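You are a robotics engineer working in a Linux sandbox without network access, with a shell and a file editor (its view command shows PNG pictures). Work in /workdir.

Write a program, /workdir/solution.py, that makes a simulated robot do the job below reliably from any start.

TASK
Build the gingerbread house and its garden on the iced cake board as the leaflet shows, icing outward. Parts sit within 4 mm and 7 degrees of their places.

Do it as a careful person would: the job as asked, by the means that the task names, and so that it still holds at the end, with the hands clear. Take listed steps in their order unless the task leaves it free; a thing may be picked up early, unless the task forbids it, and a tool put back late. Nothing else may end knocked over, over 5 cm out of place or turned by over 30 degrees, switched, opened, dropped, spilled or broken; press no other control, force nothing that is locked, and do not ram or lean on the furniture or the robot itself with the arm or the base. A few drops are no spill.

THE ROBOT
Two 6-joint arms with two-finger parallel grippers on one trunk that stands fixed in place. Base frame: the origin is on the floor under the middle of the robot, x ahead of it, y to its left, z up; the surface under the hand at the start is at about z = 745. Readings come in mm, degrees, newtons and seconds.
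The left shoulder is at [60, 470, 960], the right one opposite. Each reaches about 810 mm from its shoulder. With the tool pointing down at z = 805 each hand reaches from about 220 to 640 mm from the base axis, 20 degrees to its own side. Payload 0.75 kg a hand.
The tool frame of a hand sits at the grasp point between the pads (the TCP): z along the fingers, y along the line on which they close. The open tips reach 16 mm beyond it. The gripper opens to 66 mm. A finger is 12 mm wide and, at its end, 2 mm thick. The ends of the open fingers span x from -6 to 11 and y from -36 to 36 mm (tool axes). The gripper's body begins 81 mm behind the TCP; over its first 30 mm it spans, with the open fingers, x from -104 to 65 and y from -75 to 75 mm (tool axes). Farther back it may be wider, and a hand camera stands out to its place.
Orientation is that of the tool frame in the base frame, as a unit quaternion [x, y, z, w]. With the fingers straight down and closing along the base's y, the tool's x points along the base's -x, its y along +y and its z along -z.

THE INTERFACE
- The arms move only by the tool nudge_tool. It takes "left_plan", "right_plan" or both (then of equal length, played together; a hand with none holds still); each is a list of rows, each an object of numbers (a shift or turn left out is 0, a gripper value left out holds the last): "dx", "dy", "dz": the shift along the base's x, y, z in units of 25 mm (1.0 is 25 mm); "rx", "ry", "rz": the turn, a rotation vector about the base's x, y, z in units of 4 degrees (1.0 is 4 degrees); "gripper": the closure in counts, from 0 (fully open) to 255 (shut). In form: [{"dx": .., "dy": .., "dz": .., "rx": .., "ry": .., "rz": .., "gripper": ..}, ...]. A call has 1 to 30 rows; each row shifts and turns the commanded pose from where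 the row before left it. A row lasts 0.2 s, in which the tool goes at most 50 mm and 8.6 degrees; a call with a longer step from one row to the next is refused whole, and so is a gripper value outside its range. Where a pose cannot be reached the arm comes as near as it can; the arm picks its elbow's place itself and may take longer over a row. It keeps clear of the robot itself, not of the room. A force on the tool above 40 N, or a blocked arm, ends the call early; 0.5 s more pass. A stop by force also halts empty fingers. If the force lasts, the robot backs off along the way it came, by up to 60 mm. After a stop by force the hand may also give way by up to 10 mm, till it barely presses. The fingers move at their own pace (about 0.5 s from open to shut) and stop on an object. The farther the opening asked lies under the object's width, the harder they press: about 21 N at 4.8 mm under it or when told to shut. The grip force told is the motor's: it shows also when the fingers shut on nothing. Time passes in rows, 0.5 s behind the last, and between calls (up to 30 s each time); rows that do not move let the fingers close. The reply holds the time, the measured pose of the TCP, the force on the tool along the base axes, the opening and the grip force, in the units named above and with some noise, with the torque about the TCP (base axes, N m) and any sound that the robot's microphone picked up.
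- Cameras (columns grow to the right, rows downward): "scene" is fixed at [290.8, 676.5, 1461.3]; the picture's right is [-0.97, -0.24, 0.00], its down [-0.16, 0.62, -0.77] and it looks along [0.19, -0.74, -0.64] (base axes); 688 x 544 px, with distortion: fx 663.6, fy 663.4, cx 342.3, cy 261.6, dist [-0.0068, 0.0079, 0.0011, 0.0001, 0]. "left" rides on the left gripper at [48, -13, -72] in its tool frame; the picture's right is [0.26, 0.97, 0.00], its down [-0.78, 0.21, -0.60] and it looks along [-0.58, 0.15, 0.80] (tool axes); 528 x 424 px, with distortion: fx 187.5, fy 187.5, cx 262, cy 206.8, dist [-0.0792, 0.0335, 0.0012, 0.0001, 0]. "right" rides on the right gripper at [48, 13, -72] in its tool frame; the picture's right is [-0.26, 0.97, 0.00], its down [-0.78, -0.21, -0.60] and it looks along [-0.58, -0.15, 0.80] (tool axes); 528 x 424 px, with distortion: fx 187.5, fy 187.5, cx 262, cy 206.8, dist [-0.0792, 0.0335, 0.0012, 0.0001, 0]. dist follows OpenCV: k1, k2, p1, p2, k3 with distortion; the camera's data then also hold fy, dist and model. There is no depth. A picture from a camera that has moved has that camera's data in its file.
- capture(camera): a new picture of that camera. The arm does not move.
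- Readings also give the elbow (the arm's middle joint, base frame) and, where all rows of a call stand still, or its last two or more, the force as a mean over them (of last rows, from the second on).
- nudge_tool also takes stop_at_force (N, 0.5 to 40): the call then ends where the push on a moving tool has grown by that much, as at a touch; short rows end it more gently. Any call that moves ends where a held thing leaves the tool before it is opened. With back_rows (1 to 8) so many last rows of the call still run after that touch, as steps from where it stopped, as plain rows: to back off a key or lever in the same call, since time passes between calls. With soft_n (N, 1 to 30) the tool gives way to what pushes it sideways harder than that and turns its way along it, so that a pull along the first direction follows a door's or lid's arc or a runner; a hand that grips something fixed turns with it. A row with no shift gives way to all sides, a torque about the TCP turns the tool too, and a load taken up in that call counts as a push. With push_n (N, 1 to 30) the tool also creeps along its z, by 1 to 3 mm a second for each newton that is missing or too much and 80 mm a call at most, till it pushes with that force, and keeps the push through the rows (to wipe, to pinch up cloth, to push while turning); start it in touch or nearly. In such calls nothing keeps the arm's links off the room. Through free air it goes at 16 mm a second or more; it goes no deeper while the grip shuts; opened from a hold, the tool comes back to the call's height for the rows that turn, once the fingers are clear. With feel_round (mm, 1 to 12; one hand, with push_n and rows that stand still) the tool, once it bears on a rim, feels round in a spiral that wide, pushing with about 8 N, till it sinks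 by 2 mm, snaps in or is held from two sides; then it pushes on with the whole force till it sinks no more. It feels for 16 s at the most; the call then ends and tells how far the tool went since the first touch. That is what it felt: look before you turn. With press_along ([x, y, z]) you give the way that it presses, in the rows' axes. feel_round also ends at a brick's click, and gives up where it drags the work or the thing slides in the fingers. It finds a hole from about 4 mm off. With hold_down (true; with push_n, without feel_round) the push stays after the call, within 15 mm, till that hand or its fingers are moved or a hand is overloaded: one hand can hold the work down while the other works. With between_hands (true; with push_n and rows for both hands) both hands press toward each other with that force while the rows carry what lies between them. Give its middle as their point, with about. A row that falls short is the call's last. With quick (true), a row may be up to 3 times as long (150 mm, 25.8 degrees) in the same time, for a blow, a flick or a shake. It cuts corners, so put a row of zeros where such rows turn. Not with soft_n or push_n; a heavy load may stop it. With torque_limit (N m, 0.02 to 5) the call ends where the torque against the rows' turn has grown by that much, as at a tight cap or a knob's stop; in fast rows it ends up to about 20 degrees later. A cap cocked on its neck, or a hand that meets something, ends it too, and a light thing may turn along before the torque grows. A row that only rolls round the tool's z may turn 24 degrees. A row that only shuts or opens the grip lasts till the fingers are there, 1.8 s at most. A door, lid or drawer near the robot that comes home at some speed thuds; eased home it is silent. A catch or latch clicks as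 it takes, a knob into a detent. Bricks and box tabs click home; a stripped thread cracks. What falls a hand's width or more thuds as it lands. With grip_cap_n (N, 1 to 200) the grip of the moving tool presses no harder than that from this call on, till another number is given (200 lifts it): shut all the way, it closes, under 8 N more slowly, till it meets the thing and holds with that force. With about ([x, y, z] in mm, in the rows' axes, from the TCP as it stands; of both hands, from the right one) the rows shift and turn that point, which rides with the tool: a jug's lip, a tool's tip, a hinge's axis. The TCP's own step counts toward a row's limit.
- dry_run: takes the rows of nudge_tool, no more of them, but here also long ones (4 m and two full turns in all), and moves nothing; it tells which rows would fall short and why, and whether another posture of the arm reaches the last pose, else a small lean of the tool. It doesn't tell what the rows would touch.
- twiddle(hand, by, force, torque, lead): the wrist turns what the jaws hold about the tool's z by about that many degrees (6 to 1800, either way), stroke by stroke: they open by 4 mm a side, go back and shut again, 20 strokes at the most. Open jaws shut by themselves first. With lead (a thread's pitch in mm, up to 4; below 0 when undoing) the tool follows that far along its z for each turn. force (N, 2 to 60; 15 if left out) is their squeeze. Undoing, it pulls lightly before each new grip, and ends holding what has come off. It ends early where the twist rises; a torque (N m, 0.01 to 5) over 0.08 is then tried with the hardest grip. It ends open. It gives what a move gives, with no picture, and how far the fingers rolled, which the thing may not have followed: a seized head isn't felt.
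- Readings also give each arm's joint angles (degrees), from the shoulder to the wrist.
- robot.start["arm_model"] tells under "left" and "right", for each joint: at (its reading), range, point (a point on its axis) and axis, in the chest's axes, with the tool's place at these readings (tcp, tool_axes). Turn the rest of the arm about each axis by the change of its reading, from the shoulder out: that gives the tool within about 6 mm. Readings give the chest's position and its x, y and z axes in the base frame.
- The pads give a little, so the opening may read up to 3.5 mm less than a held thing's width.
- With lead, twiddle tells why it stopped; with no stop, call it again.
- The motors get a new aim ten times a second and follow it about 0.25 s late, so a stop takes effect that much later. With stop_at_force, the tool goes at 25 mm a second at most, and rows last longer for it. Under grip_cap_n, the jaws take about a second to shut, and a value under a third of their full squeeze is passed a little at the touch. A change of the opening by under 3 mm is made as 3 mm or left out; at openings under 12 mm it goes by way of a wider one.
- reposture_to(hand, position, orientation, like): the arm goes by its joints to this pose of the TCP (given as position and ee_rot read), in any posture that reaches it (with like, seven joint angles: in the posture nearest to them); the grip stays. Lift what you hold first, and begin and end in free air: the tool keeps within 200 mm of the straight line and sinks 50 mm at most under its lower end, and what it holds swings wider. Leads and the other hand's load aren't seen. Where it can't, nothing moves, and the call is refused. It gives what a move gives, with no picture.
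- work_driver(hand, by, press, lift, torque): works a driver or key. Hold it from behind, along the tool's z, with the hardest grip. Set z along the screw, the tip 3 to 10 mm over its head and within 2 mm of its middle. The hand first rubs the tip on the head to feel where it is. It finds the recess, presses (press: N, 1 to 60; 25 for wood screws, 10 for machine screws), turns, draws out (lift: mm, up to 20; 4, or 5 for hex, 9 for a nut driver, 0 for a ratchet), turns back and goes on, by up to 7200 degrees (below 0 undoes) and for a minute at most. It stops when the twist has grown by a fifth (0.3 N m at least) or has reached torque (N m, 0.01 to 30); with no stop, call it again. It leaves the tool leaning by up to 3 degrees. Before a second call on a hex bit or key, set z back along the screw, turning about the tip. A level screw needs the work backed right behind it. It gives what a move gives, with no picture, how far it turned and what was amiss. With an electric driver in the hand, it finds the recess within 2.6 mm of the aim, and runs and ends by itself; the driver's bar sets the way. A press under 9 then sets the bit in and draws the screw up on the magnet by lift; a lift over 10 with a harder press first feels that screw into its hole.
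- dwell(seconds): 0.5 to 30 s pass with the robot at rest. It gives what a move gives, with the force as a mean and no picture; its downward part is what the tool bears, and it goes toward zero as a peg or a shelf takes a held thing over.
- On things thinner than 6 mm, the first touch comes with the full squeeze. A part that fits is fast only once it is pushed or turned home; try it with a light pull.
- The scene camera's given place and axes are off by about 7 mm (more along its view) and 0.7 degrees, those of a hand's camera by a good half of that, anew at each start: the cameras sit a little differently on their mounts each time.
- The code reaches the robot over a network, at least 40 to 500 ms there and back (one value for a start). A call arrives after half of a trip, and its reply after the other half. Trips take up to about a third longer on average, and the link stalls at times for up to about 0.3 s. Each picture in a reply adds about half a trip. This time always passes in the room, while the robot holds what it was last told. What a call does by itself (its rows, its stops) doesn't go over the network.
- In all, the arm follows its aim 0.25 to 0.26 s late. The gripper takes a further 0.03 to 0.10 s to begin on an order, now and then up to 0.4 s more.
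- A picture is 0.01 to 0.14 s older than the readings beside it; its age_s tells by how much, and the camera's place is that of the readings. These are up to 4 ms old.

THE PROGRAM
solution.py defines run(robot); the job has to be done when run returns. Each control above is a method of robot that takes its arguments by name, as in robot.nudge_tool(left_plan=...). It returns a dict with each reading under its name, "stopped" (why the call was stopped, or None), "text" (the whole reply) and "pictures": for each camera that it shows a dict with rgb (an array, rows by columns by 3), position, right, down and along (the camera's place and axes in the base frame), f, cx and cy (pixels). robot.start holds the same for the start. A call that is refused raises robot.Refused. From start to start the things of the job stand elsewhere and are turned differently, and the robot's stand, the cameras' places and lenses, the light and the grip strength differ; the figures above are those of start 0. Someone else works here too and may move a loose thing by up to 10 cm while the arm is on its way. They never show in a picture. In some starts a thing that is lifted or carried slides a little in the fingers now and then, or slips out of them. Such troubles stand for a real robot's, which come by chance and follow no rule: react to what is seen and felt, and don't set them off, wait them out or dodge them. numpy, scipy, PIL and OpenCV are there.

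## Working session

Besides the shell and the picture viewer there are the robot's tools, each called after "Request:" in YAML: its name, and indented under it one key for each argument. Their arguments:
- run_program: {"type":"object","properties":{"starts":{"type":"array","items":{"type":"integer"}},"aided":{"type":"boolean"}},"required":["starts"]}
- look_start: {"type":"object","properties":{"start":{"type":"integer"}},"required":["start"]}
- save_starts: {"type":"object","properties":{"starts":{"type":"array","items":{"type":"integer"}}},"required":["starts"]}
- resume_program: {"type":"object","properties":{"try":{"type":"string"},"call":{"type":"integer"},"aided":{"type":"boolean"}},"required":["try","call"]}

Start 0 reads:
time_s: 0.0
left_position: [344.1, 82.8, 1007.3]
left_ee_rot: [0.001, 1.0, 0.005, -0.004]
left_contact_force: [0.6, -0.6, 0.3]
left_wrist_torque: [0.02, -0.02, -0.06]
left_finger_gap: 65.9
left_grasp_force: 0.1
left_joint angles: [53.7, 25.5, 0.0, 64.1, 0.1, 91.2, 53.6]
left_elbow: [168.1, 322.1, 1205.1]
right_position: [383.3, -321.2, 1025.8]
right_ee_rot: [-0.001, 1.0, -0.002, -0.004]
right_contact_force: [-0.4, 0.2, 0.2]
right_wrist_torque: [0.0, -0.02, 0.02]
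right_finger_gap: 65.9
right_grasp_force: 0.0
right_joint angles: [24.7, 0.1, 0.0, 96.5, 0.0, 84.0, 24.6]
right_elbow: [113.9, -445.1, 1260.1]
chest position: [0.1, -0.1, 960.0]
chest axes: [[1.0, 0.0, 0.0], [0.0, 1.0, 0.0], [0.0, 0.0, 1.0]]
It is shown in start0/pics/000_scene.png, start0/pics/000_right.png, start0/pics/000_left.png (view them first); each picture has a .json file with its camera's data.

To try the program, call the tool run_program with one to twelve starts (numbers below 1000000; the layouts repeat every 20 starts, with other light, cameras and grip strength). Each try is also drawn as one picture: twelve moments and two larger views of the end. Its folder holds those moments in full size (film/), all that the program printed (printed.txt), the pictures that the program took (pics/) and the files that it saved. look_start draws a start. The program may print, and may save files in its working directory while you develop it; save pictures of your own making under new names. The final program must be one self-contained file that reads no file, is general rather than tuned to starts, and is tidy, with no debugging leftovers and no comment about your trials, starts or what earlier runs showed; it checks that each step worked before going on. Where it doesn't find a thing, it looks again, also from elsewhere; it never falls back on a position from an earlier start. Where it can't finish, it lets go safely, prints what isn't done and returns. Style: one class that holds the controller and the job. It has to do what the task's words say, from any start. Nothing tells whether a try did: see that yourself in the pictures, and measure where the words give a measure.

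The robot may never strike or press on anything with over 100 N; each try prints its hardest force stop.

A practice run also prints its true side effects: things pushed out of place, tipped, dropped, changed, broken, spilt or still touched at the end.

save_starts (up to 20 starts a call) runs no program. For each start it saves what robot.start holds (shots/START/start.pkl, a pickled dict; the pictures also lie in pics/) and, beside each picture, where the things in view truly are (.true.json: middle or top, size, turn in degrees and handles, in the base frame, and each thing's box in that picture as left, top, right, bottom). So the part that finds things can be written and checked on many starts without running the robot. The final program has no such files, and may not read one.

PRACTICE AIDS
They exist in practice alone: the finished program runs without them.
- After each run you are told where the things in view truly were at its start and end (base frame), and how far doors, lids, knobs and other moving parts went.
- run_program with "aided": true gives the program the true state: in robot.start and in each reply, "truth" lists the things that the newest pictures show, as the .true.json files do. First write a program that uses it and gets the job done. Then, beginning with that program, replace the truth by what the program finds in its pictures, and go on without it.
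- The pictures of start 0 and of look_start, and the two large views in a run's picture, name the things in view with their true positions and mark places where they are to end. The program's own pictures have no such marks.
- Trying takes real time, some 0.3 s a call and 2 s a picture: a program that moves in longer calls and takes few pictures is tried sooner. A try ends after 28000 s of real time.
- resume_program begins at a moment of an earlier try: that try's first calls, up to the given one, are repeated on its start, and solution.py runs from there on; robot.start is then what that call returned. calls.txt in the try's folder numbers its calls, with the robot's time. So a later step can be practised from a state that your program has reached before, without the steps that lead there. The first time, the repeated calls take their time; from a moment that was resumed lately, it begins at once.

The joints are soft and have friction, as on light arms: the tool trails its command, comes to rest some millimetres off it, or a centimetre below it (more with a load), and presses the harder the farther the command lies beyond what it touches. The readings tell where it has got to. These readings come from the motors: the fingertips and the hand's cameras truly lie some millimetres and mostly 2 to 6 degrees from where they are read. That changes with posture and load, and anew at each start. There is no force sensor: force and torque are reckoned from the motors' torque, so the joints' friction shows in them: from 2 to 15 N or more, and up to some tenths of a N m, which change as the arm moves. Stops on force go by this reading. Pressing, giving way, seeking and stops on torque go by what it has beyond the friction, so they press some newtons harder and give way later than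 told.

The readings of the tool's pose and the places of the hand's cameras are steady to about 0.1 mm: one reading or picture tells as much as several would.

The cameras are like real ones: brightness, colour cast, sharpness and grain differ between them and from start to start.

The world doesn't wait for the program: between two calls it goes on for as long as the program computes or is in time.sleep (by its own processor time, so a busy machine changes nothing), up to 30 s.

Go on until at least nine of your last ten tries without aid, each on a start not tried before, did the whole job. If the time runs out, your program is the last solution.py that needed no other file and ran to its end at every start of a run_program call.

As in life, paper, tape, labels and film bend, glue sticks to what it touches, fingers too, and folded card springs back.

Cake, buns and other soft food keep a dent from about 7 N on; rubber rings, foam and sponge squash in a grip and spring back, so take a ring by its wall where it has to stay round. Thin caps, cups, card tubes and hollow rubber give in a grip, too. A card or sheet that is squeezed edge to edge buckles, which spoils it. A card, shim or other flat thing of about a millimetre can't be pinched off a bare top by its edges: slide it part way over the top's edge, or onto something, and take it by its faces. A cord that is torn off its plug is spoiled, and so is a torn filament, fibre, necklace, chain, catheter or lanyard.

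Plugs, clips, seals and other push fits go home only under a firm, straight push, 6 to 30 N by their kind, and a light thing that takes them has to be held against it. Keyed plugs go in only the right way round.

```bash
cd /workdir; ls -laR . | head -50; cat start0/pics/*.json; nproc; free -g; python3 -c "import cv2, scipy, numpy; print(cv2.__version__, scipy.__version__, numpy.__version__)"
```

```text
.:
total 16
drwxr-xr-x  4 agent agent 4096 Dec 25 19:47 .
drwxr-xr-x 22 root  root  4096 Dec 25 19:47 ..
drwxr-xr-x  2 agent agent 4096 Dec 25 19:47 pics
drwxr-xr-x  3 agent agent 4096 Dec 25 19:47 start0

./pics:
total 8
drwxr-xr-x 2 agent agent 4096 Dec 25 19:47 .
drwxr-xr-x 4 agent agent 4096 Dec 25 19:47 ..

./start0:
total 12
drwxr-xr-x 3 agent agent 4096 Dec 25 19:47 .
drwxr-xr-x 4 agent agent 4096 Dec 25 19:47 ..
drwxr-xr-x 2 agent agent 4096 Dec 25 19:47 pics

./start0/pics:
total 1248
drwxr-xr-x 2 agent agent   4096 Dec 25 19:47 .
drwxr-xr-x 3 agent agent   4096 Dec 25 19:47 ..
-rw-r--r-- 1 agent agent    271 Jan  1  1970 000_left.json
-rw-r--r-- 1 agent agent 362658 Jan  1  1970 000_left.png
-rw-r--r-- 1 agent agent    275 Jan  1  1970 000_right.json
-rw-r--r-- 1 agent agent 290416 Jan  1  1970 000_right.png
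-rw-r--r-- 1 agent agent    272 Jan  1  1970 000_scene.json
-rw-r--r-- 1 agent agent 599279 Jan  1  1970 000_scene.png
{"position": [297.1, 69.6, 1080.5], "right": [-0.254, 0.9672, 0.0125], "down": [0.7805, 0.1973, 0.5931], "along": [0.5712, 0.1604, -0.805], "f": 187.5, "cx": 262.0, "cy": 206.8, "fy": 187.5, "dist": [-0.0792, 0.0335, 0.0012, 0.0001, 0], "model": "radial", "age_s": 0.027}{"position": [335.8, -307.7, 1099.2], "right": [0.255, 0.9669, -0.0059], "down": [0.7799, -0.202, 0.5925], "along": [0.5717, -0.1557, -0.8055], "f": 187.5, "cx": 262.0, "cy": 206.8, "fy": 187.5, "dist": [-0.0792, 0.0335, 0.0012, 0.0001, 0], "model": "radial", "age_s": 0.045}{"position": [290.8, 676.5, 1461.3], "right": [-0.9696, -0.2447, 0.0], "down": [-0.157, 0.6222, -0.767], "along": [0.1877, -0.7437, -0.6417], "f": 663.6, "cx": 342.3, "cy": 261.6, "fy": 663.4, "dist": [-0.0068, 0.0079, 0.0011, 0.0001, 0], "model": "radial", "age_s": 0.07}2
               total        used        free      shared  buff/cache   available
Mem:               3           0           3           0           0           3
Swap:              0           0           0
4.12.0 1.16.1 2.3.5
```

View /workdir/start0/pics/000_scene.png

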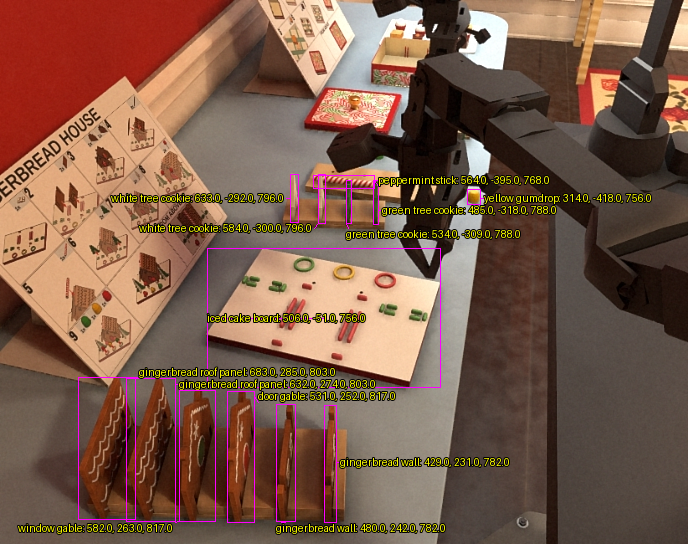

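View /workdir/start0/pics/000_left.png

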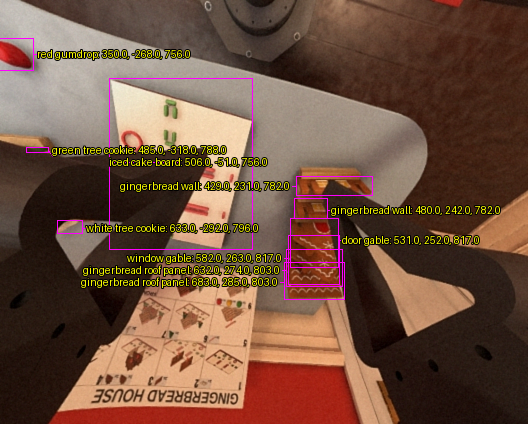

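View /workdir/start0/pics/000_right.png

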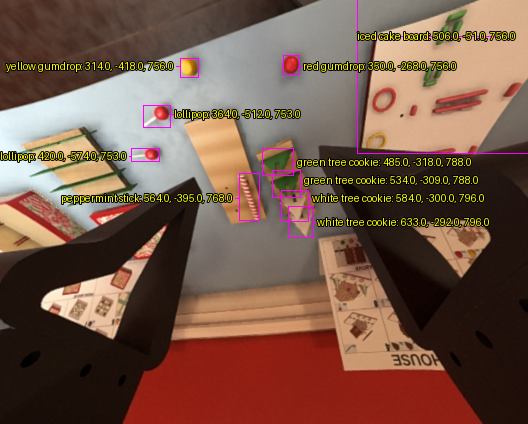

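Request:
save_starts:
  starts: [0,1,2,3,4,5,6,7,8,9,10,11,12,13,14,15,16,17,18,19]

```text
shots/0: start.pkl, pics/000_scene.true.json, pics/000_right.true.json, pics/000_left.true.json
shots/1: start.pkl, pics/000_scene.true.json, pics/000_right.true.json, pics/000_left.true.json
shots/2: start.pkl, pics/000_scene.true.json, pics/000_right.true.json, pics/000_left.true.json
shots/3: start.pkl, pics/000_scene.true.json, pics/000_right.true.json, pics/000_left.true.json
shots/4: start.pkl, pics/000_scene.true.json, pics/000_right.true.json, pics/000_left.true.json
shots/5: start.pkl, pics/000_scene.true.json, pics/000_right.true.json, pics/000_left.true.json
shots/6: start.pkl, pics/000_scene.true.json, pics/000_right.true.json, pics/000_left.true.json
shots/7: start.pkl, pics/000_scene.true.json, pics/000_right.true.json, pics/000_left.true.json
shots/8: start.pkl, pics/000_scene.true.json, pics/000_right.true.json, pics/000_left.true.json
shots/9: start.pkl, pics/000_scene.true.json, pics/000_right.true.json, pics/000_left.true.json
shots/10: start.pkl, pics/000_scene.true.json, pics/000_right.true.json, pics/000_left.true.json
shots/11: start.pkl, pics/000_scene.true.json, pics/000_right.true.json, pics/000_left.true.json
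shots/12: start.pkl, pics/000_scene.true.json, pics/000_right.true.json, pics/000_left.true.json
shots/13: start.pkl, pics/000_scene.true.json, pics/000_right.true.json, pics/000_left.true.json
shots/14: start.pkl, pics/000_scene.true.json, pics/000_right.true.json, pics/000_left.true.json
shots/15: start.pkl, pics/000_scene.true.json, pics/000_right.true.json, pics/000_left.true.json
shots/16: start.pkl, pics/000_scene.true.json, pics/000_right.true.json, pics/000_left.true.json
shots/17: start.pkl, pics/000_scene.true.json, pics/000_right.true.json, pics/000_left.true.json
shots/18: start.pkl, pics/000_scene.true.json, pics/000_right.true.json, pics/000_left.true.json
shots/19: start.pkl, pics/000_scene.true.json, pics/000_right.true.json, pics/000_left.true.json
```

Request:
look_start:
  start: 1

```text
time_s: 0.0
left_position: [356.3, 219.8, 1052.5]
left_ee_rot: [0.0, 1.0, 0.004, -0.004]
left_contact_force: [0.0, 0.5, -0.9]
left_wrist_torque: [0.0, 0.01, 0.01]
left_finger_gap: 66.0
left_grasp_force: 0.0
left_joint angles: [40.2, 5.9, 0.0, 84.1, -0.1, 90.7, 40.1]
left_elbow: [128.9, 411.9, 1252.0]
right_position: [333.5, -118.2, 1013.0]
right_ee_rot: [0.0, 1.0, -0.004, -0.005]
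right_contact_force: [0.7, 1.5, 0.2]
right_wrist_torque: [-0.06, 0.03, 0.01]
right_finger_gap: 66.0
right_grasp_force: 0.1
right_joint angles: [52.1, 17.8, 0.0, 74.9, 0.2, 88.0, 52.0]
right_elbow: [151.0, -353.1, 1227.0]
chest position: [0.0, 0.0, 959.9]
chest axes: [[1.0, 0.0, 0.0], [0.0, 1.0, 0.0], [0.0, 0.0, 1.0]]
pictures: runs/002_start1/pics/000_scene.png, runs/002_start1/pics/000_right.png, runs/002_start1/pics/000_left.png
```

```bash
cd /workdir; ls -R shots/0; for c in scene left right; do python3 -m json.tool --compact shots/0/pics/000_$c.true.json; done; python3 -c "
import pickle
d=pickle.load(open('shots/0/start.pkl','rb'))
for k,v in d.items():
    if k=='pictures':
        for c,p in v.items(): print(c,{a:(b.shape if hasattr(b,'shape') and b.size>20 else b) for a,b in p.items()})
    else: print(k,v)
"
```

```text
shots/0:
pics
start.pkl

shots/0/pics:
000_left.json
000_left.png
000_left.true.json
000_right.json
000_right.png
000_right.true.json
000_scene.json
000_scene.png
000_scene.true.json
{"time_s":0.0,"things":[{"name":"iced cake board","centre":[506.0,-51.0,756.0],"size":[310.0,216.0,22.0],"yaw":-4.0,"tilt":0,"foot_top_z":[745.0,767.0],"box":[207,248,440,387]},{"name":"gingerbread wall","centre":[429.0,231.0,782.0],"size":[122.0,7.0,58.0],"yaw":-78.0,"tilt":0,"foot_top_z":[753.0,811.0],"box":[324,405,336,522]},{"name":"door gable","centre":[531.0,252.0,817.0],"size":[128.0,7.0,128.0],"yaw":-78.0,"tilt":0,"foot_top_z":[753.0,881.0],"box":[227,391,254,522]},{"name":"gingerbread roof panel","centre":[632.0,274.0,803.0],"size":[128.0,100.0,7.0],"yaw":-78.0,"tilt":90,"foot_top_z":[753.0,853.0],"box":[126,378,175,521]},{"name":"gingerbread wall","centre":[480.0,242.0,782.0],"size":[122.0,7.0,58.0],"yaw":-78.0,"tilt":0,"foot_top_z":[753.0,811.0],"box":[276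,404,295,521]},{"name":"window gable","centre":[582.0,263.0,817.0],"size":[128.0,7.0,128.0],"yaw":-78.0,"tilt":0,"foot_top_z":[753.0,881.0],"box":[179,390,215,521]},{"name":"gingerbread roof panel","centre":[683.0,285.0,803.0],"size":[128.0,100.0,7.0],"yaw":-78.0,"tilt":90,"foot_top_z":[753.0,853.0],"box":[78,377,135,519]},{"name":"green tree cookie","centre":[485.0,-318.0,788.0],"size":[60.0,7.0,70.0],"yaw":-80.0,"tilt":0,"foot_top_z":[753.0,823.0],"box":[373,180,378,224]},{"name":"white tree cookie","centre":[584.0,-300.0,796.0],"size":[60.0,7.0,86.0],"yaw":-80.0,"tilt":0,"foot_top_z":[753.0,839.0],"box":[318,174,325,223]},{"name":"green tree cookie","centre":[534.0,-309.0,788.0],"size":[60.0,7.0,70.0],"yaw":-80.0,"tilt":0,"foot_top_z":[753.0,823.0],"box":[346,180,351,223]},{"name":"white tree cookie","centre":[633.0,-292.0,796.0],"size":[60.0,7.0,86.0],"yaw":-80.0,"tilt":0,"foot_top_z":[753.0,839.0],"box":[290,174,298,222]},{"name":"peppermint stick","centre":[564.0,-395.0,768.0],"size":[12.0,12.0,120.0],"yaw":-90.0,"tilt":90,"foot_top_z":[762.0,774.0],"box":[313,175,374,188]},{"name":"lollipop","centre":[364.0,-512.0,753.0],"size":[23.0,23.0,64.0],"yaw":-170.0,"tilt":80,"foot_top_z":[733.0,772.0]},{"name":"lollipop","centre":[420.0,-574.0,753.0],"size":[23.0,23.0,64.0],"yaw":172.0,"tilt":80,"foot_top_z":[733.0,772.0]},{"name":"red gumdrop","centre":[350.0,-268.0,756.0],"size":[24.0,24.0,23.0],"yaw":36.0,"tilt":0,"foot_top_z":[745.0,768.0]},{"name":"yellow gumdrop","centre":[314.0,-418.0,756.0],"size":[24.0,24.0,23.0],"yaw":123.0,"tilt":0,"foot_top_z":[745.0,768.0],"box":[467,189,480,204]}]}
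{"time_s":0.0,"things":[{"name":"iced cake board","centre":[506.0,-51.0,756.0],"size":[310.0,216.0,22.0],"yaw":-4.0,"tilt":0,"foot_top_z":[745.0,767.0],"box":[109,78,252,249]},{"name":"gingerbread wall","centre":[429.0,231.0,782.0],"size":[122.0,7.0,58.0],"yaw":-78.0,"tilt":0,"foot_top_z":[753.0,811.0],"box":[296,176,372,195]},{"name":"door gable","centre":[531.0,252.0,817.0],"size":[128.0,7.0,128.0],"yaw":-78.0,"tilt":0,"foot_top_z":[753.0,881.0],"box":[290,218,338,267]},{"name":"gingerbread roof panel","centre":[632.0,274.0,803.0],"size":[128.0,100.0,7.0],"yaw":-78.0,"tilt":90,"foot_top_z":[753.0,853.0],"box":[286,249,342,286]},{"name":"gingerbread wall","centre":[480.0,242.0,782.0],"size":[122.0,7.0,58.0],"yaw":-78.0,"tilt":0,"foot_top_z":[753.0,811.0],"box":[294,198,327,218]},{"name":"window gable","centre":[582.0,263.0,817.0],"size":[128.0,7.0,128.0],"yaw":-78.0,"tilt":0,"foot_top_z":[753.0,881.0],"box":[288,235,339,284]},{"name":"gingerbread roof panel","centre":[683.0,285.0,803.0],"size":[128.0,100.0,7.0],"yaw":-78.0,"tilt":90,"foot_top_z":[753.0,853.0],"box":[284,262,344,299]},{"name":"green tree cookie","centre":[485.0,-318.0,788.0],"size":[60.0,7.0,70.0],"yaw":-80.0,"tilt":0,"foot_top_z":[753.0,823.0],"box":[26,147,48,152]},{"name":"white tree cookie","centre":[584.0,-300.0,796.0],"size":[60.0,7.0,86.0],"yaw":-80.0,"tilt":0,"foot_top_z":[753.0,839.0]},{"name":"green tree cookie","centre":[534.0,-309.0,788.0],"size":[60.0,7.0,70.0],"yaw":-80.0,"tilt":0,"foot_top_z":[753.0,823.0]},{"name":"white tree cookie","centre":[633.0,-292.0,796.0],"size":[60.0,7.0,86.0],"yaw":-80.0,"tilt":0,"foot_top_z":[753.0,839.0],"box":[57,220,82,233]},{"name":"peppermint stick","centre":[564.0,-395.0,768.0],"size":[12.0,12.0,120.0],"yaw":-90.0,"tilt":90,"foot_top_z":[762.0,774.0]},{"name":"lollipop","centre":[364.0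,-512.0,753.0],"size":[23.0,23.0,64.0],"yaw":-170.0,"tilt":80,"foot_top_z":[733.0,772.0]},{"name":"lollipop","centre":[420.0,-574.0,753.0],"size":[23.0,23.0,64.0],"yaw":172.0,"tilt":80,"foot_top_z":[733.0,772.0]},{"name":"red gumdrop","centre":[350.0,-268.0,756.0],"size":[24.0,24.0,23.0],"yaw":36.0,"tilt":0,"foot_top_z":[745.0,768.0],"box":[-16,38,33,70]},{"name":"yellow gumdrop","centre":[314.0,-418.0,756.0],"size":[24.0,24.0,23.0],"yaw":123.0,"tilt":0,"foot_top_z":[745.0,768.0]}]}
{"time_s":0.0,"things":[{"name":"iced cake board","centre":[506.0,-51.0,756.0],"size":[310.0,216.0,22.0],"yaw":-4.0,"tilt":0,"foot_top_z":[745.0,767.0],"box":[357,-76,645,153]},{"name":"gingerbread wall","centre":[429.0,231.0,782.0],"size":[122.0,7.0,58.0],"yaw":-78.0,"tilt":0,"foot_top_z":[753.0,811.0]},{"name":"door gable","centre":[531.0,252.0,817.0],"size":[128.0,7.0,128.0],"yaw":-78.0,"tilt":0,"foot_top_z":[753.0,881.0]},{"name":"gingerbread roof panel","centre":[632.0,274.0,803.0],"size":[128.0,100.0,7.0],"yaw":-78.0,"tilt":90,"foot_top_z":[753.0,853.0]},{"name":"gingerbread wall","centre":[480.0,242.0,782.0],"size":[122.0,7.0,58.0],"yaw":-78.0,"tilt":0,"foot_top_z":[753.0,811.0]},{"name":"window gable","centre":[582.0,263.0,817.0],"size":[128.0,7.0,128.0],"yaw":-78.0,"tilt":0,"foot_top_z":[753.0,881.0]},{"name":"gingerbread roof panel","centre":[683.0,285.0,803.0],"size":[128.0,100.0,7.0],"yaw":-78.0,"tilt":90,"foot_top_z":[753.0,853.0]},{"name":"green tree cookie","centre":[485.0,-318.0,788.0],"size":[60.0,7.0,70.0],"yaw":-80.0,"tilt":0,"foot_top_z":[753.0,823.0],"box":[262,148,293,175]},{"name":"white tree cookie","centre":[584.0,-300.0,796.0],"size":[60.0,7.0,86.0],"yaw":-80.0,"tilt":0,"foot_top_z":[753.0,839.0],"box":[281,190,308,221]},{"name":"green tree cookie","centre":[534.0,-309.0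,788.0],"size":[60.0,7.0,70.0],"yaw":-80.0,"tilt":0,"foot_top_z":[753.0,823.0],"box":[272,170,300,197]},{"name":"white tree cookie","centre":[633.0,-292.0,796.0],"size":[60.0,7.0,86.0],"yaw":-80.0,"tilt":0,"foot_top_z":[753.0,839.0],"box":[288,206,313,237]},{"name":"peppermint stick","centre":[564.0,-395.0,768.0],"size":[12.0,12.0,120.0],"yaw":-90.0,"tilt":90,"foot_top_z":[762.0,774.0],"box":[239,173,259,220]},{"name":"lollipop","centre":[364.0,-512.0,753.0],"size":[23.0,23.0,64.0],"yaw":-170.0,"tilt":80,"foot_top_z":[733.0,772.0],"box":[143,105,170,127]},{"name":"lollipop","centre":[420.0,-574.0,753.0],"size":[23.0,23.0,64.0],"yaw":172.0,"tilt":80,"foot_top_z":[733.0,772.0],"box":[131,148,159,161]},{"name":"red gumdrop","centre":[350.0,-268.0,756.0],"size":[24.0,24.0,23.0],"yaw":36.0,"tilt":0,"foot_top_z":[745.0,768.0],"box":[283,55,299,74]},{"name":"yellow gumdrop","centre":[314.0,-418.0,756.0],"size":[24.0,24.0,23.0],"yaw":123.0,"tilt":0,"foot_top_z":[745.0,768.0],"box":[180,58,198,77]}]}
stopped None
text time_s: 0.0
left_position: [344.1, 82.8, 1007.3]
left_ee_rot: [0.001, 1.0, 0.005, -0.004]
left_contact_force: [0.6, -0.6, 0.3]
left_wrist_torque: [0.02, -0.02, -0.06]
left_finger_gap: 65.9
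left_grasp_force: 0.1
left_joint angles: [53.7, 25.5, 0.0, 64.1, 0.1, 91.2, 53.6]
left_elbow: [168.1, 322.1, 1205.1]
right_position: [383.3, -321.2, 1025.8]
right_ee_rot: [-0.001, 1.0, -0.002, -0.004]
right_contact_force: [-0.4, 0.2, 0.2]
right_wrist_torque: [0.0, -0.02, 0.02]
right_finger_gap: 65.9
right_grasp_force: 0.0
right_joint angles: [24.7, 0.1, 0.0, 96.5, 0.0, 84.0, 24.6]
right_elbow: [113.9, -445.1, 1260.1]
chest position: [0.1, -0.1, 960.0]
chest axes: [[1.0, 0.0, 0.0], [0.0, 1.0, 0.0], [0.0, 0.0, 1.0]]
time_s 0.0
left_position [344.1, 82.8, 1007.3]
left_ee_rot [0.001, 1.0, 0.005, -0.004]
left_contact_force [0.6, -0.6, 0.3]
left_wrist_torque [0.02, -0.02, -0.06]
left_finger_gap 65.9
left_grasp_force 0.1
left_joint angles [53.7, 25.5, 0.0, 64.1, 0.1, 91.2, 53.6]
left_elbow [168.1, 322.1, 1205.1]
right_position [383.3, -321.2, 1025.8]
right_ee_rot [-0.001, 1.0, -0.002, -0.004]
right_contact_force [-0.4, 0.2, 0.2]
right_wrist_torque [0.0, -0.02, 0.02]
right_finger_gap 65.9
right_grasp_force 0.0
right_joint angles [24.7, 0.1, 0.0, 96.5, 0.0, 84.0, 24.6]
right_elbow [113.9, -445.1, 1260.1]
chest position [0.1, -0.1, 960.0]
chest axes [[1.0, 0.0, 0.0], [0.0, 1.0, 0.0], [0.0, 0.0, 1.0]]
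scene {'position': array([ 290.8,  676.5, 1461.3]), 'right': array([-0.9696, -0.2447,  0.    ]), 'down': array([-0.157 ,  0.6222, -0.767 ]), 'along': array([ 0.1877, -0.7437, -0.6417]), 'f': 663.6, 'cx': 342.3, 'cy': 261.6, 'fy': 663.4, 'dist': array([-0.0068,  0.0079,  0.0011,  0.0001,  0.    ]), 'model': 'radial', 'age_s': 0.07, 'rgb': (544, 688, 3)}
right {'position': array([ 335.8, -307.7, 1099.2]), 'right': array([ 0.255 ,  0.9669, -0.0059]), 'down': array([ 0.7799, -0.202 ,  0.5925]), 'along': array([ 0.5717, -0.1557, -0.8055]), 'f': 187.5, 'cx': 262.0, 'cy': 206.8, 'fy': 187.5, 'dist': array([-0.0792,  0.0335,  0.0012,  0.0001,  0.    ]), 'model': 'radial', 'age_s': 0.045, 'rgb': (424, 528, 3)}
left {'position': array([ 297.1,   69.6, 1080.5]), 'right': array([-0.254 ,  0.9672,  0.0125]), 'down': array([0.7805, 0.1973, 0.5931]), 'along': array([ 0.5712,  0.1604, -0.805 ]), 'f': 187.5, 'cx': 262.0, 'cy': 206.8, 'fy': 187.5, 'dist': array([-0.0792,  0.0335,  0.0012,  0.0001,  0.    ]), 'model': 'radial', 'age_s': 0.027, 'rgb': (424, 528, 3)}
arm_model {'left': {'at': [53.7, 25.53, 0.0, 64.08, 0.07, 91.23, 53.57], 'range': [[-175.0, 175.0], [-104.0, 70.0], [0.0, 0.0], [2.0, 178.0], [-175.0, 175.0], [-105.0, 126.0], [-175.0, 175.0]], 'point': [[60.0, 470.0, -48.0], [60.0, 470.0, 0.0], [60.0, 470.0, 0.0], [168.4, 322.5, 245.0], [286.8, 161.3, 246.4], [346.0, 80.7, 247.1], [345.0, 81.9, 142.4]], 'axis': [[0.0, 0.0, -1.0], [0.8059, 0.592, 0.0], [0.0, 0.0, 0.0], [0.8059, 0.592, 0.0], [-0.592, 0.8059, -0.0068], [0.8059, 0.592, -0.0012], [0.0097, -0.0111, 0.9999]], 'slides': [False, False, False, False, False, False, False], 'tcp': [344.1, 82.9, 47.4], 'tool_axes': [[-1.0, 0.0014, 0.0089], [0.0015, 0.9999, 0.0111], [-0.0089, 0.0111, -0.9999]]}, 'right': {'at': [24.71, 0.07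, 0.0, 96.49, 0.0, 84.01, 24.59], 'range': [[-175.0, 175.0], [-104.0, 70.0], [0.0, 0.0], [2.0, 178.0], [-175.0, 175.0], [-105.0, 126.0], [-175.0, 175.0]], 'point': [[60.0, -470.0, -48.1], [60.0, -470.0, 0.0], [60.0, -470.0, 0.0], [114.4, -445.0, 299.9], [294.9, -361.9, 277.1], [385.2, -320.4, 265.7], [384.2, -320.8, 160.9]], 'axis': [[0.0, 0.0, 1.0], [-0.418, 0.9084, 0.0], [0.0, 0.0, 0.0], [-0.418, 0.9084, 0.0], [0.9025, 0.4153, -0.1142], [-0.418, 0.9084, -0.0001], [-0.009, -0.0042, -1.0]], 'slides': [False, False, False, False, False, False, False], 'tcp': [383.4, -321.2, 65.9], 'tool_axes': [[-1.0, -0.0013, 0.0082], [-0.0014, 1.0, -0.0042], [-0.0082, -0.0042, -1.0]]}}
```

View /workdir/runs/002_start1/pics/000_scene.png

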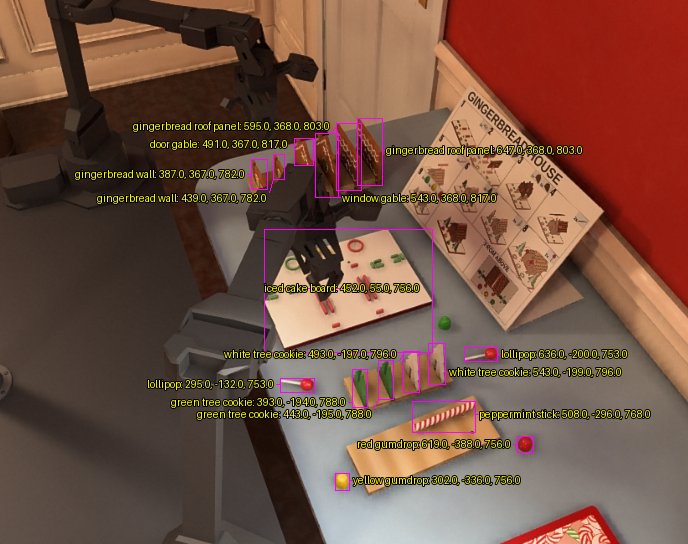

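```bash
cd /workdir; mkdir -p v; cat > mont.py <<'E'
import cv2, numpy as np, sys
def mont(files,out,cols,scale=1.0,labels=None):
    ims=[cv2.imread(f) if isinstance(f,str) else f for f in files]
    ims=[cv2.resize(i,None,fx=scale,fy=scale,interpolation=cv2.INTER_AREA if scale<1 else cv2.INTER_CUBIC) for i in ims]
    h=max(i.shape[0] for i in ims); w=max(i.shape[1] for i in ims)
    rows=(len(ims)+cols-1)//cols
    M=np.zeros((rows*h,cols*w,3),np.uint8)
    for k,i in enumerate(ims):
        if labels: cv2.putText(i,str(labels[k]),(5,20),0,0.6,(255,255,0),2)
        M[(k//cols)*h:(k//cols)*h+i.shape[0],(k%cols)*w:(k%cols)*w+i.shape[1]]=i
    cv2.imwrite(out,M)
E
python3 -c "
from mont import *
for g in range(4):
    s=list(range(g*6,min(20,g*6+6)))
    mont([f'shots/{i}/pics/000_scene.png' for i in s],f'v/sc{g}.png',3,1.0,s)
"
python3 - <<'E'
import json,pickle
for s in range(20):
    T={}
    d=pickle.load(open(f'/workdir/shots/{s}/start.pkl','rb'))
    print('---',s,d['left_position'],d['right_position'],d['pictures']['scene']['position'],d['pictures']['scene']['f'],d['pictures']['left']['f'],d['pictures']['left']['rgb'].shape, d['pictures']['scene']['rgb'].shape)
    t=json.load(open(f'/workdir/shots/{s}/pics/000_scene.true.json'))
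    print('; '.join(f"{''.join(w[:3] for w in x['name'].split()[:2])} {int(x['centre'][0])},{int(x['centre'][1])},{int(x['centre'][2])} {int(x['yaw'])}" for x in t['things']))
E
```

```text
--- 0 [344.1, 82.8, 1007.3] [383.3, -321.2, 1025.8] [ 290.8  676.5 1461.3] 663.6 187.5 (424, 528, 3) (544, 688, 3)
icecak 506,-51,756 -4; ginwal 429,231,782 -78; doogab 531,252,817 -78; ginroo 632,274,803 -78; ginwal 480,242,782 -78; wingab 582,263,817 -78; ginroo 683,285,803 -78; gretre 485,-318,788 -80; whitre 584,-300,796 -80; gretre 534,-309,788 -80; whitre 633,-292,796 -80; pepsti 564,-395,768 -90; lol 364,-512,753 -170; lol 420,-574,753 172; redgum 350,-268,756 36; yelgum 314,-418,756 123
--- 1 [356.3, 219.8, 1052.5] [333.5, -118.2, 1013.0] [  99.  -826.3 1888.9] 729.3 187.5 (424, 528, 3) (544, 688, 3)
icecak 452,55,756 -180; ginwal 387,367,782 -90; doogab 491,367,817 -90; ginroo 595,368,803 -90; ginwal 439,367,782 -90; wingab 543,368,817 -90; ginroo 647,368,803 -90; gretre 393,-194,788 -92; whitre 493,-197,796 -92; gretre 443,-195,788 -92; whitre 543,-199,796 -92; pepsti 508,-296,768 -88; lol 295,-132,753 52; lol 636,-200,753 77; redgum 619,-388,756 57; yelgum 302,-336,756 103
--- 2 [287.8, 39.4, 1047.5] [331.5, -256.1, 1072.8] [ 105.4 -814.7 1506.4] 549.4 187.5 (424, 528, 3) (544, 688, 3)
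icecak 513,-57,756 -99; ginwal 430,278,782 -97; doogab 533,265,817 -97; ginroo 637,252,803 -97; ginwal 482,271,782 -97; wingab 585,259,817 -97; ginroo 688,246,803 -97; gretre 362,-292,788 -89; whitre 462,-290,796 -89; gretre 412,-291,788 -89; whitre 512,-289,796 -89; pepsti 540,-381,768 -79; lol 318,-386,753 14; lol 642,-271,753 -6; redgum 313,-229,756 -177; yelgum 582,-533,756 73
--- 3 [352.6, 30.9, 954.8] [443.3, -316.9, 1026.8] [-313.9  700.6 2161. ] 745.7 187.5 (424, 528, 3) (544, 688, 3)
icecak 488,-112,756 -90; ginwal 303,237,782 -98; doogab 405,222,817 -98; ginroo 508,207,803 -98; ginwal 354,230,782 -98; wingab 457,215,817 -98; ginroo 560,200,803 -98; gretre 397,-371,788 -84; whitre 497,-361,796 -84; gretre 447,-366,788 -84; whitre 546,-356,796 -84; pepsti 514,-445,768 -90; lol 692,-272,753 169; lol 393,-575,753 11; redgum 308,-324,756 -87; yelgum 298,-439,756 -49
--- 4 [341.8, 91.2, 993.9] [361.1, -210.8, 993.4] [-216.3 -979.4 1726.3] 745.7 187.5 (424, 528, 3) (544, 688, 3)
icecak 448,34,756 86; ginwal 317,299,782 -94; doogab 420,292,817 -94; ginroo 524,285,803 -94; ginwal 368,296,782 -94; wingab 472,289,817 -94; ginroo 576,282,803 -94; gretre 455,-252,788 -84; whitre 554,-242,796 -84; gretre 504,-247,788 -84; whitre 604,-237,796 -84; pepsti 612,-370,768 -105; lol 317,-506,753 -118; lol 338,-298,753 114; redgum 275,-362,756 147; yelgum 448,-167,756 -85
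--- 5 [373.9, 186.9, 1022.0] [332.6, -121.6, 1023.7] [-200.3 -999.4 2128.6] 745.7 187.5 (424, 528, 3) (544, 688, 3)
icecak 452,86,756 -167; ginwal 338,312,782 -84; doogab 442,322,817 -84; ginroo 545,332,803 -84; ginwal 390,317,782 -84; wingab 493,327,817 -84; ginroo 597,337,803 -84; gretre 448,-212,788 -68; whitre 541,-175,796 -68; gretre 495,-194,788 -68; whitre 588,-157,796 -68; pepsti 457,-315,768 -85; lol 724,-302,753 -52; lol 300,-113,753 41; redgum 518,-486,756 142; yelgum 426,-238,756 127
--- 6 [321.9, 147.7, 1026.6] [316.0, -159.3, 1081.4] [ 221.9  630.9 1951. ] 745.7 187.5 (424, 528, 3) (544, 688, 3)
icecak 434,-19,756 8; ginwal 302,209,782 -71; doogab 400,242,817 -71; ginroo 499,276,803 -71; ginwal 351,225,782 -71; wingab 450,259,817 -71; ginroo 548,293,803 -71; gretre 420,-263,788 -94; whitre 520,-270,796 -94; gretre 470,-266,788 -94; whitre 570,-273,796 -94; pepsti 513,-351,768 -86; lol 715,-187,753 -1; lol 324,-257,753 -23; redgum 316,-478,756 -154; yelgum 327,-189,756 21
--- 7 [388.0, 155.2, 956.9] [350.9, -228.1, 1046.1] [-9.0000e-01 -1.1717e+03  2.1886e+03] 745.7 187.5 (424, 528, 3) (544, 688, 3)
icecak 502,-19,756 -30; ginwal 343,244,782 -85; doogab 447,253,817 -85; ginroo 550,262,803 -85; ginwal 395,249,782 -85; wingab 499,257,817 -85; ginroo 602,266,803 -85; gretre 423,-314,788 -64; whitre 513,-270,796 -64; gretre 468,-292,788 -64; whitre 558,-248,796 -64; pepsti 564,-395,768 -90; lol 655,-249,753 115; lol 623,-561,753 -164; redgum 393,-513,756 -53; yelgum 305,-351,756 -56
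--- 8 [329.2, 130.3, 1001.4] [325.6, -716.3, 991.1] [ 298.6 -934.  1588.9] 660.0 187.5 (424, 528, 3) (544, 688, 3)
icecak 534,25,756 91; ginwal 403,324,782 -96; doogab 507,314,817 -96; ginroo 610,303,803 -96; ginwal 455,319,782 -96; wingab 558,308,817 -96; ginroo 662,298,803 -96; gretre 433,-200,788 -93; whitre 533,-205,796 -93; gretre 483,-203,788 -93; whitre 583,-207,796 -93; pepsti 498,-298,768 -89; lol 374,0,753 -37; lol 656,-179,753 5; redgum 431,-431,756 -17; yelgum 531,-428,756 124
--- 9 [271.9, 100.6, 1060.2] [304.6, -180.2, 1088.9] [   7.2 -954.1 2266.9] 745.7 187.5 (424, 528, 3) (544, 688, 3)
icecak 431,-3,756 2; ginwal 339,282,782 -95; doogab 443,272,817 -95; ginroo 546,262,803 -95; ginwal 391,277,782 -95; wingab 495,267,817 -95; ginroo 598,257,803 -95; gretre 447,-259,788 -95; whitre 547,-268,796 -95; gretre 497,-263,788 -95; whitre 597,-272,796 -95; pepsti 486,-352,768 -91; lol 551,-175,753 -134; lol 337,-477,753 -152; redgum 409,-164,756 53; yelgum 300,-279,756 -28
--- 10 [365.4, 203.7, 1047.7] [335.6, -112.3, 990.6] [-119.5 -798.9 1885.4] 743.7 187.5 (424, 528, 3) (544, 688, 3)
icecak 482,63,756 -178; ginwal 383,333,782 -97; doogab 486,321,817 -97; ginroo 589,308,803 -97; ginwal 434,327,782 -97; wingab 537,315,817 -97; ginroo 641,302,803 -97; gretre 311,-246,788 -74; whitre 408,-218,796 -74; gretre 360,-232,788 -74; whitre 456,-205,796 -74; pepsti 546,-334,768 -87; lol 516,-97,753 77; lol 632,-457,753 -53; redgum 341,-469,756 12; yelgum 599,-90,756 -68
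--- 11 [333.4, 118.1, 999.9] [332.4, -122.2, 1055.0] [  -5.6  653.9 1952.8] 743.1 187.5 (424, 528, 3) (544, 688, 3)
icecak 503,12,756 -87; ginwal 365,257,782 -64; doogab 459,302,817 -64; ginroo 552,348,803 -64; ginwal 412,280,782 -64; wingab 505,325,817 -64; ginroo 599,371,803 -64; gretre 492,-221,788 -100; whitre 591,-239,796 -100; gretre 541,-230,788 -100; whitre 640,-247,796 -100; pepsti 543,-349,768 -96; lol 684,-467,753 32; lol 664,-54,753 -28; redgum 315,-189,756 1; yelgum 350,-99,756 173
--- 12 [335.6, 112.8, 1021.6] [318.4, -155.5, 1066.9] [ 124.8 -803.5 1441.8] 509.1 187.5 (424, 528, 3) (544, 688, 3)
icecak 444,-25,756 104; ginwal 360,260,782 -93; doogab 464,255,817 -93; ginroo 568,250,803 -93; ginwal 412,257,782 -93; wingab 516,253,817 -93; ginroo 620,248,803 -93; gretre 366,-268,788 -103; whitre 463,-289,796 -103; gretre 415,-278,788 -103; whitre 512,-300,796 -103; pepsti 520,-396,768 -89; lol 597,-320,753 108; lol 339,-515,753 80; redgum 529,-514,756 2; yelgum 303,-337,756 -137
--- 13 [286.4, 46.4, 1050.7] [349.0, -231.3, 1080.2] [  140.4 -1230.8  1618.4] 745.7 187.5 (424, 528, 3) (544, 688, 3)
icecak 429,-84,756 169; ginwal 337,194,782 -83; doogab 440,207,817 -83; ginroo 543,220,803 -83; ginwal 389,201,782 -83; wingab 492,213,817 -83; ginroo 595,226,803 -83; gretre 450,-333,788 -70; whitre 544,-300,796 -70; gretre 497,-317,788 -70; whitre 591,-283,796 -70; pepsti 508,-430,768 -83; lol 361,-255,753 94; lol 610,-567,753 12; redgum 620,-463,756 152; yelgum 289,-515,756 -127
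--- 14 [379.4, 176.4, 988.4] [321.3, -148.5, 1025.0] [ 137.9 -799.8 1933.5] 638.8 187.5 (424, 528, 3) (544, 688, 3)
icecak 582,-45,756 88; ginwal 362,271,782 -70; doogab 460,306,817 -70; ginroo 558,342,803 -70; ginwal 411,289,782 -70; wingab 509,324,817 -70; ginroo 607,360,803 -70; gretre 437,-259,788 -93; whitre 537,-264,796 -93; gretre 487,-261,788 -93; whitre 586,-266,796 -93; pepsti 580,-350,768 -91; lol 338,-202,753 -159; lol 340,-468,753 -4; redgum 678,-254,756 13; yelgum 435,-110,756 98
--- 15 [333.0, 121.5, 1050.9] [372.2, -190.8, 1019.9] [-500.3 -882.9 2106.8] 745.7 187.5 (424, 528, 3) (544, 688, 3)
icecak 531,-94,756 90; ginwal 304,254,782 -110; doogab 402,218,817 -110; ginroo 500,182,803 -110; ginwal 353,236,782 -110; wingab 451,200,817 -110; ginroo 548,163,803 -110; gretre 423,-322,788 -87; whitre 523,-317,796 -87; gretre 473,-319,788 -87; whitre 573,-314,796 -87; pepsti 514,-395,768 -90; lol 324,-174,753 78; lol 473,-526,753 -68; redgum 633,-283,756 63; yelgum 279,-124,756 48
--- 16 [402.6, 196.5, 988.9] [324.2, -142.1, 1053.7] [ 207.5 -767.3 1372.5] 547.9 187.5 (424, 528, 3) (544, 688, 3)
icecak 480,22,756 164; ginwal 368,271,782 -69; doogab 465,309,817 -69; ginroo 562,347,803 -69; ginwal 416,290,782 -69; wingab 513,328,817 -69; ginroo 610,366,803 -69; gretre 442,-182,788 -95; whitre 541,-191,796 -95; gretre 492,-186,788 -95; whitre 591,-195,796 -95; pepsti 571,-279,768 -89; lol 349,-194,753 -133; lol 331,-284,753 -168; redgum 654,-222,756 30; yelgum 328,-358,756 -63
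--- 17 [366.9, 200.6, 1028.1] [328.8, -713.6, 1007.5] [-196.5  832.2 1673.4] 745.7 187.5 (424, 528, 3) (544, 688, 3)
icecak 484,46,756 -122; ginwal 456,386,782 -103; doogab 558,364,817 -103; ginroo 659,341,803 -103; ginwal 507,375,782 -103; wingab 609,352,817 -103; ginroo 710,329,803 -103; gretre 460,-210,788 -86; whitre 560,-203,796 -86; gretre 510,-207,788 -86; whitre 610,-200,796 -86; pepsti 553,-303,768 -86; lol 696,-324,753 -80; lol 325,-194,753 -99; redgum 365,-419,756 10; yelgum 414,-183,756 -21
--- 18 [352.7, 23.9, 955.1] [343.0, -293.7, 1038.0] [  -28.2 -1132.3  2179.8] 745.7 187.5 (424, 528, 3) (544, 688, 3)
icecak 510,-134,756 -88; ginwal 365,194,782 -102; doogab 467,173,817 -102; ginroo 568,151,803 -102; ginwal 416,183,782 -102; wingab 517,162,817 -102; ginroo 619,141,803 -102; gretre 437,-363,788 -91; whitre 537,-365,796 -91; gretre 487,-364,788 -91; whitre 587,-366,796 -91; pepsti 560,-448,768 -88; lol 673,-283,753 -49; lol 657,-175,753 12; redgum 588,-573,756 73; yelgum 318,-367,756 -64
--- 19 [319.2, 154.4, 1054.6] [383.4, -165.5, 987.5] [ -402.4 -1046.8  2006.4] 745.7 187.5 (424, 528, 3) (544, 688, 3)
icecak 447,30,756 108; ginwal 328,304,782 -82; doogab 431,318,817 -82; ginroo 534,332,803 -82; ginwal 379,311,782 -82; wingab 483,325,817 -82; ginroo 586,339,803 -82; gretre 373,-204,788 -99; whitre 471,-219,796 -99; gretre 422,-212,788 -99; whitre 521,-227,796 -99; pepsti 514,-345,768 -90; lol 696,-416,753 120; lol 555,-489,753 103; redgum 374,-488,756 98; yelgum 608,-272,756 -135
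```

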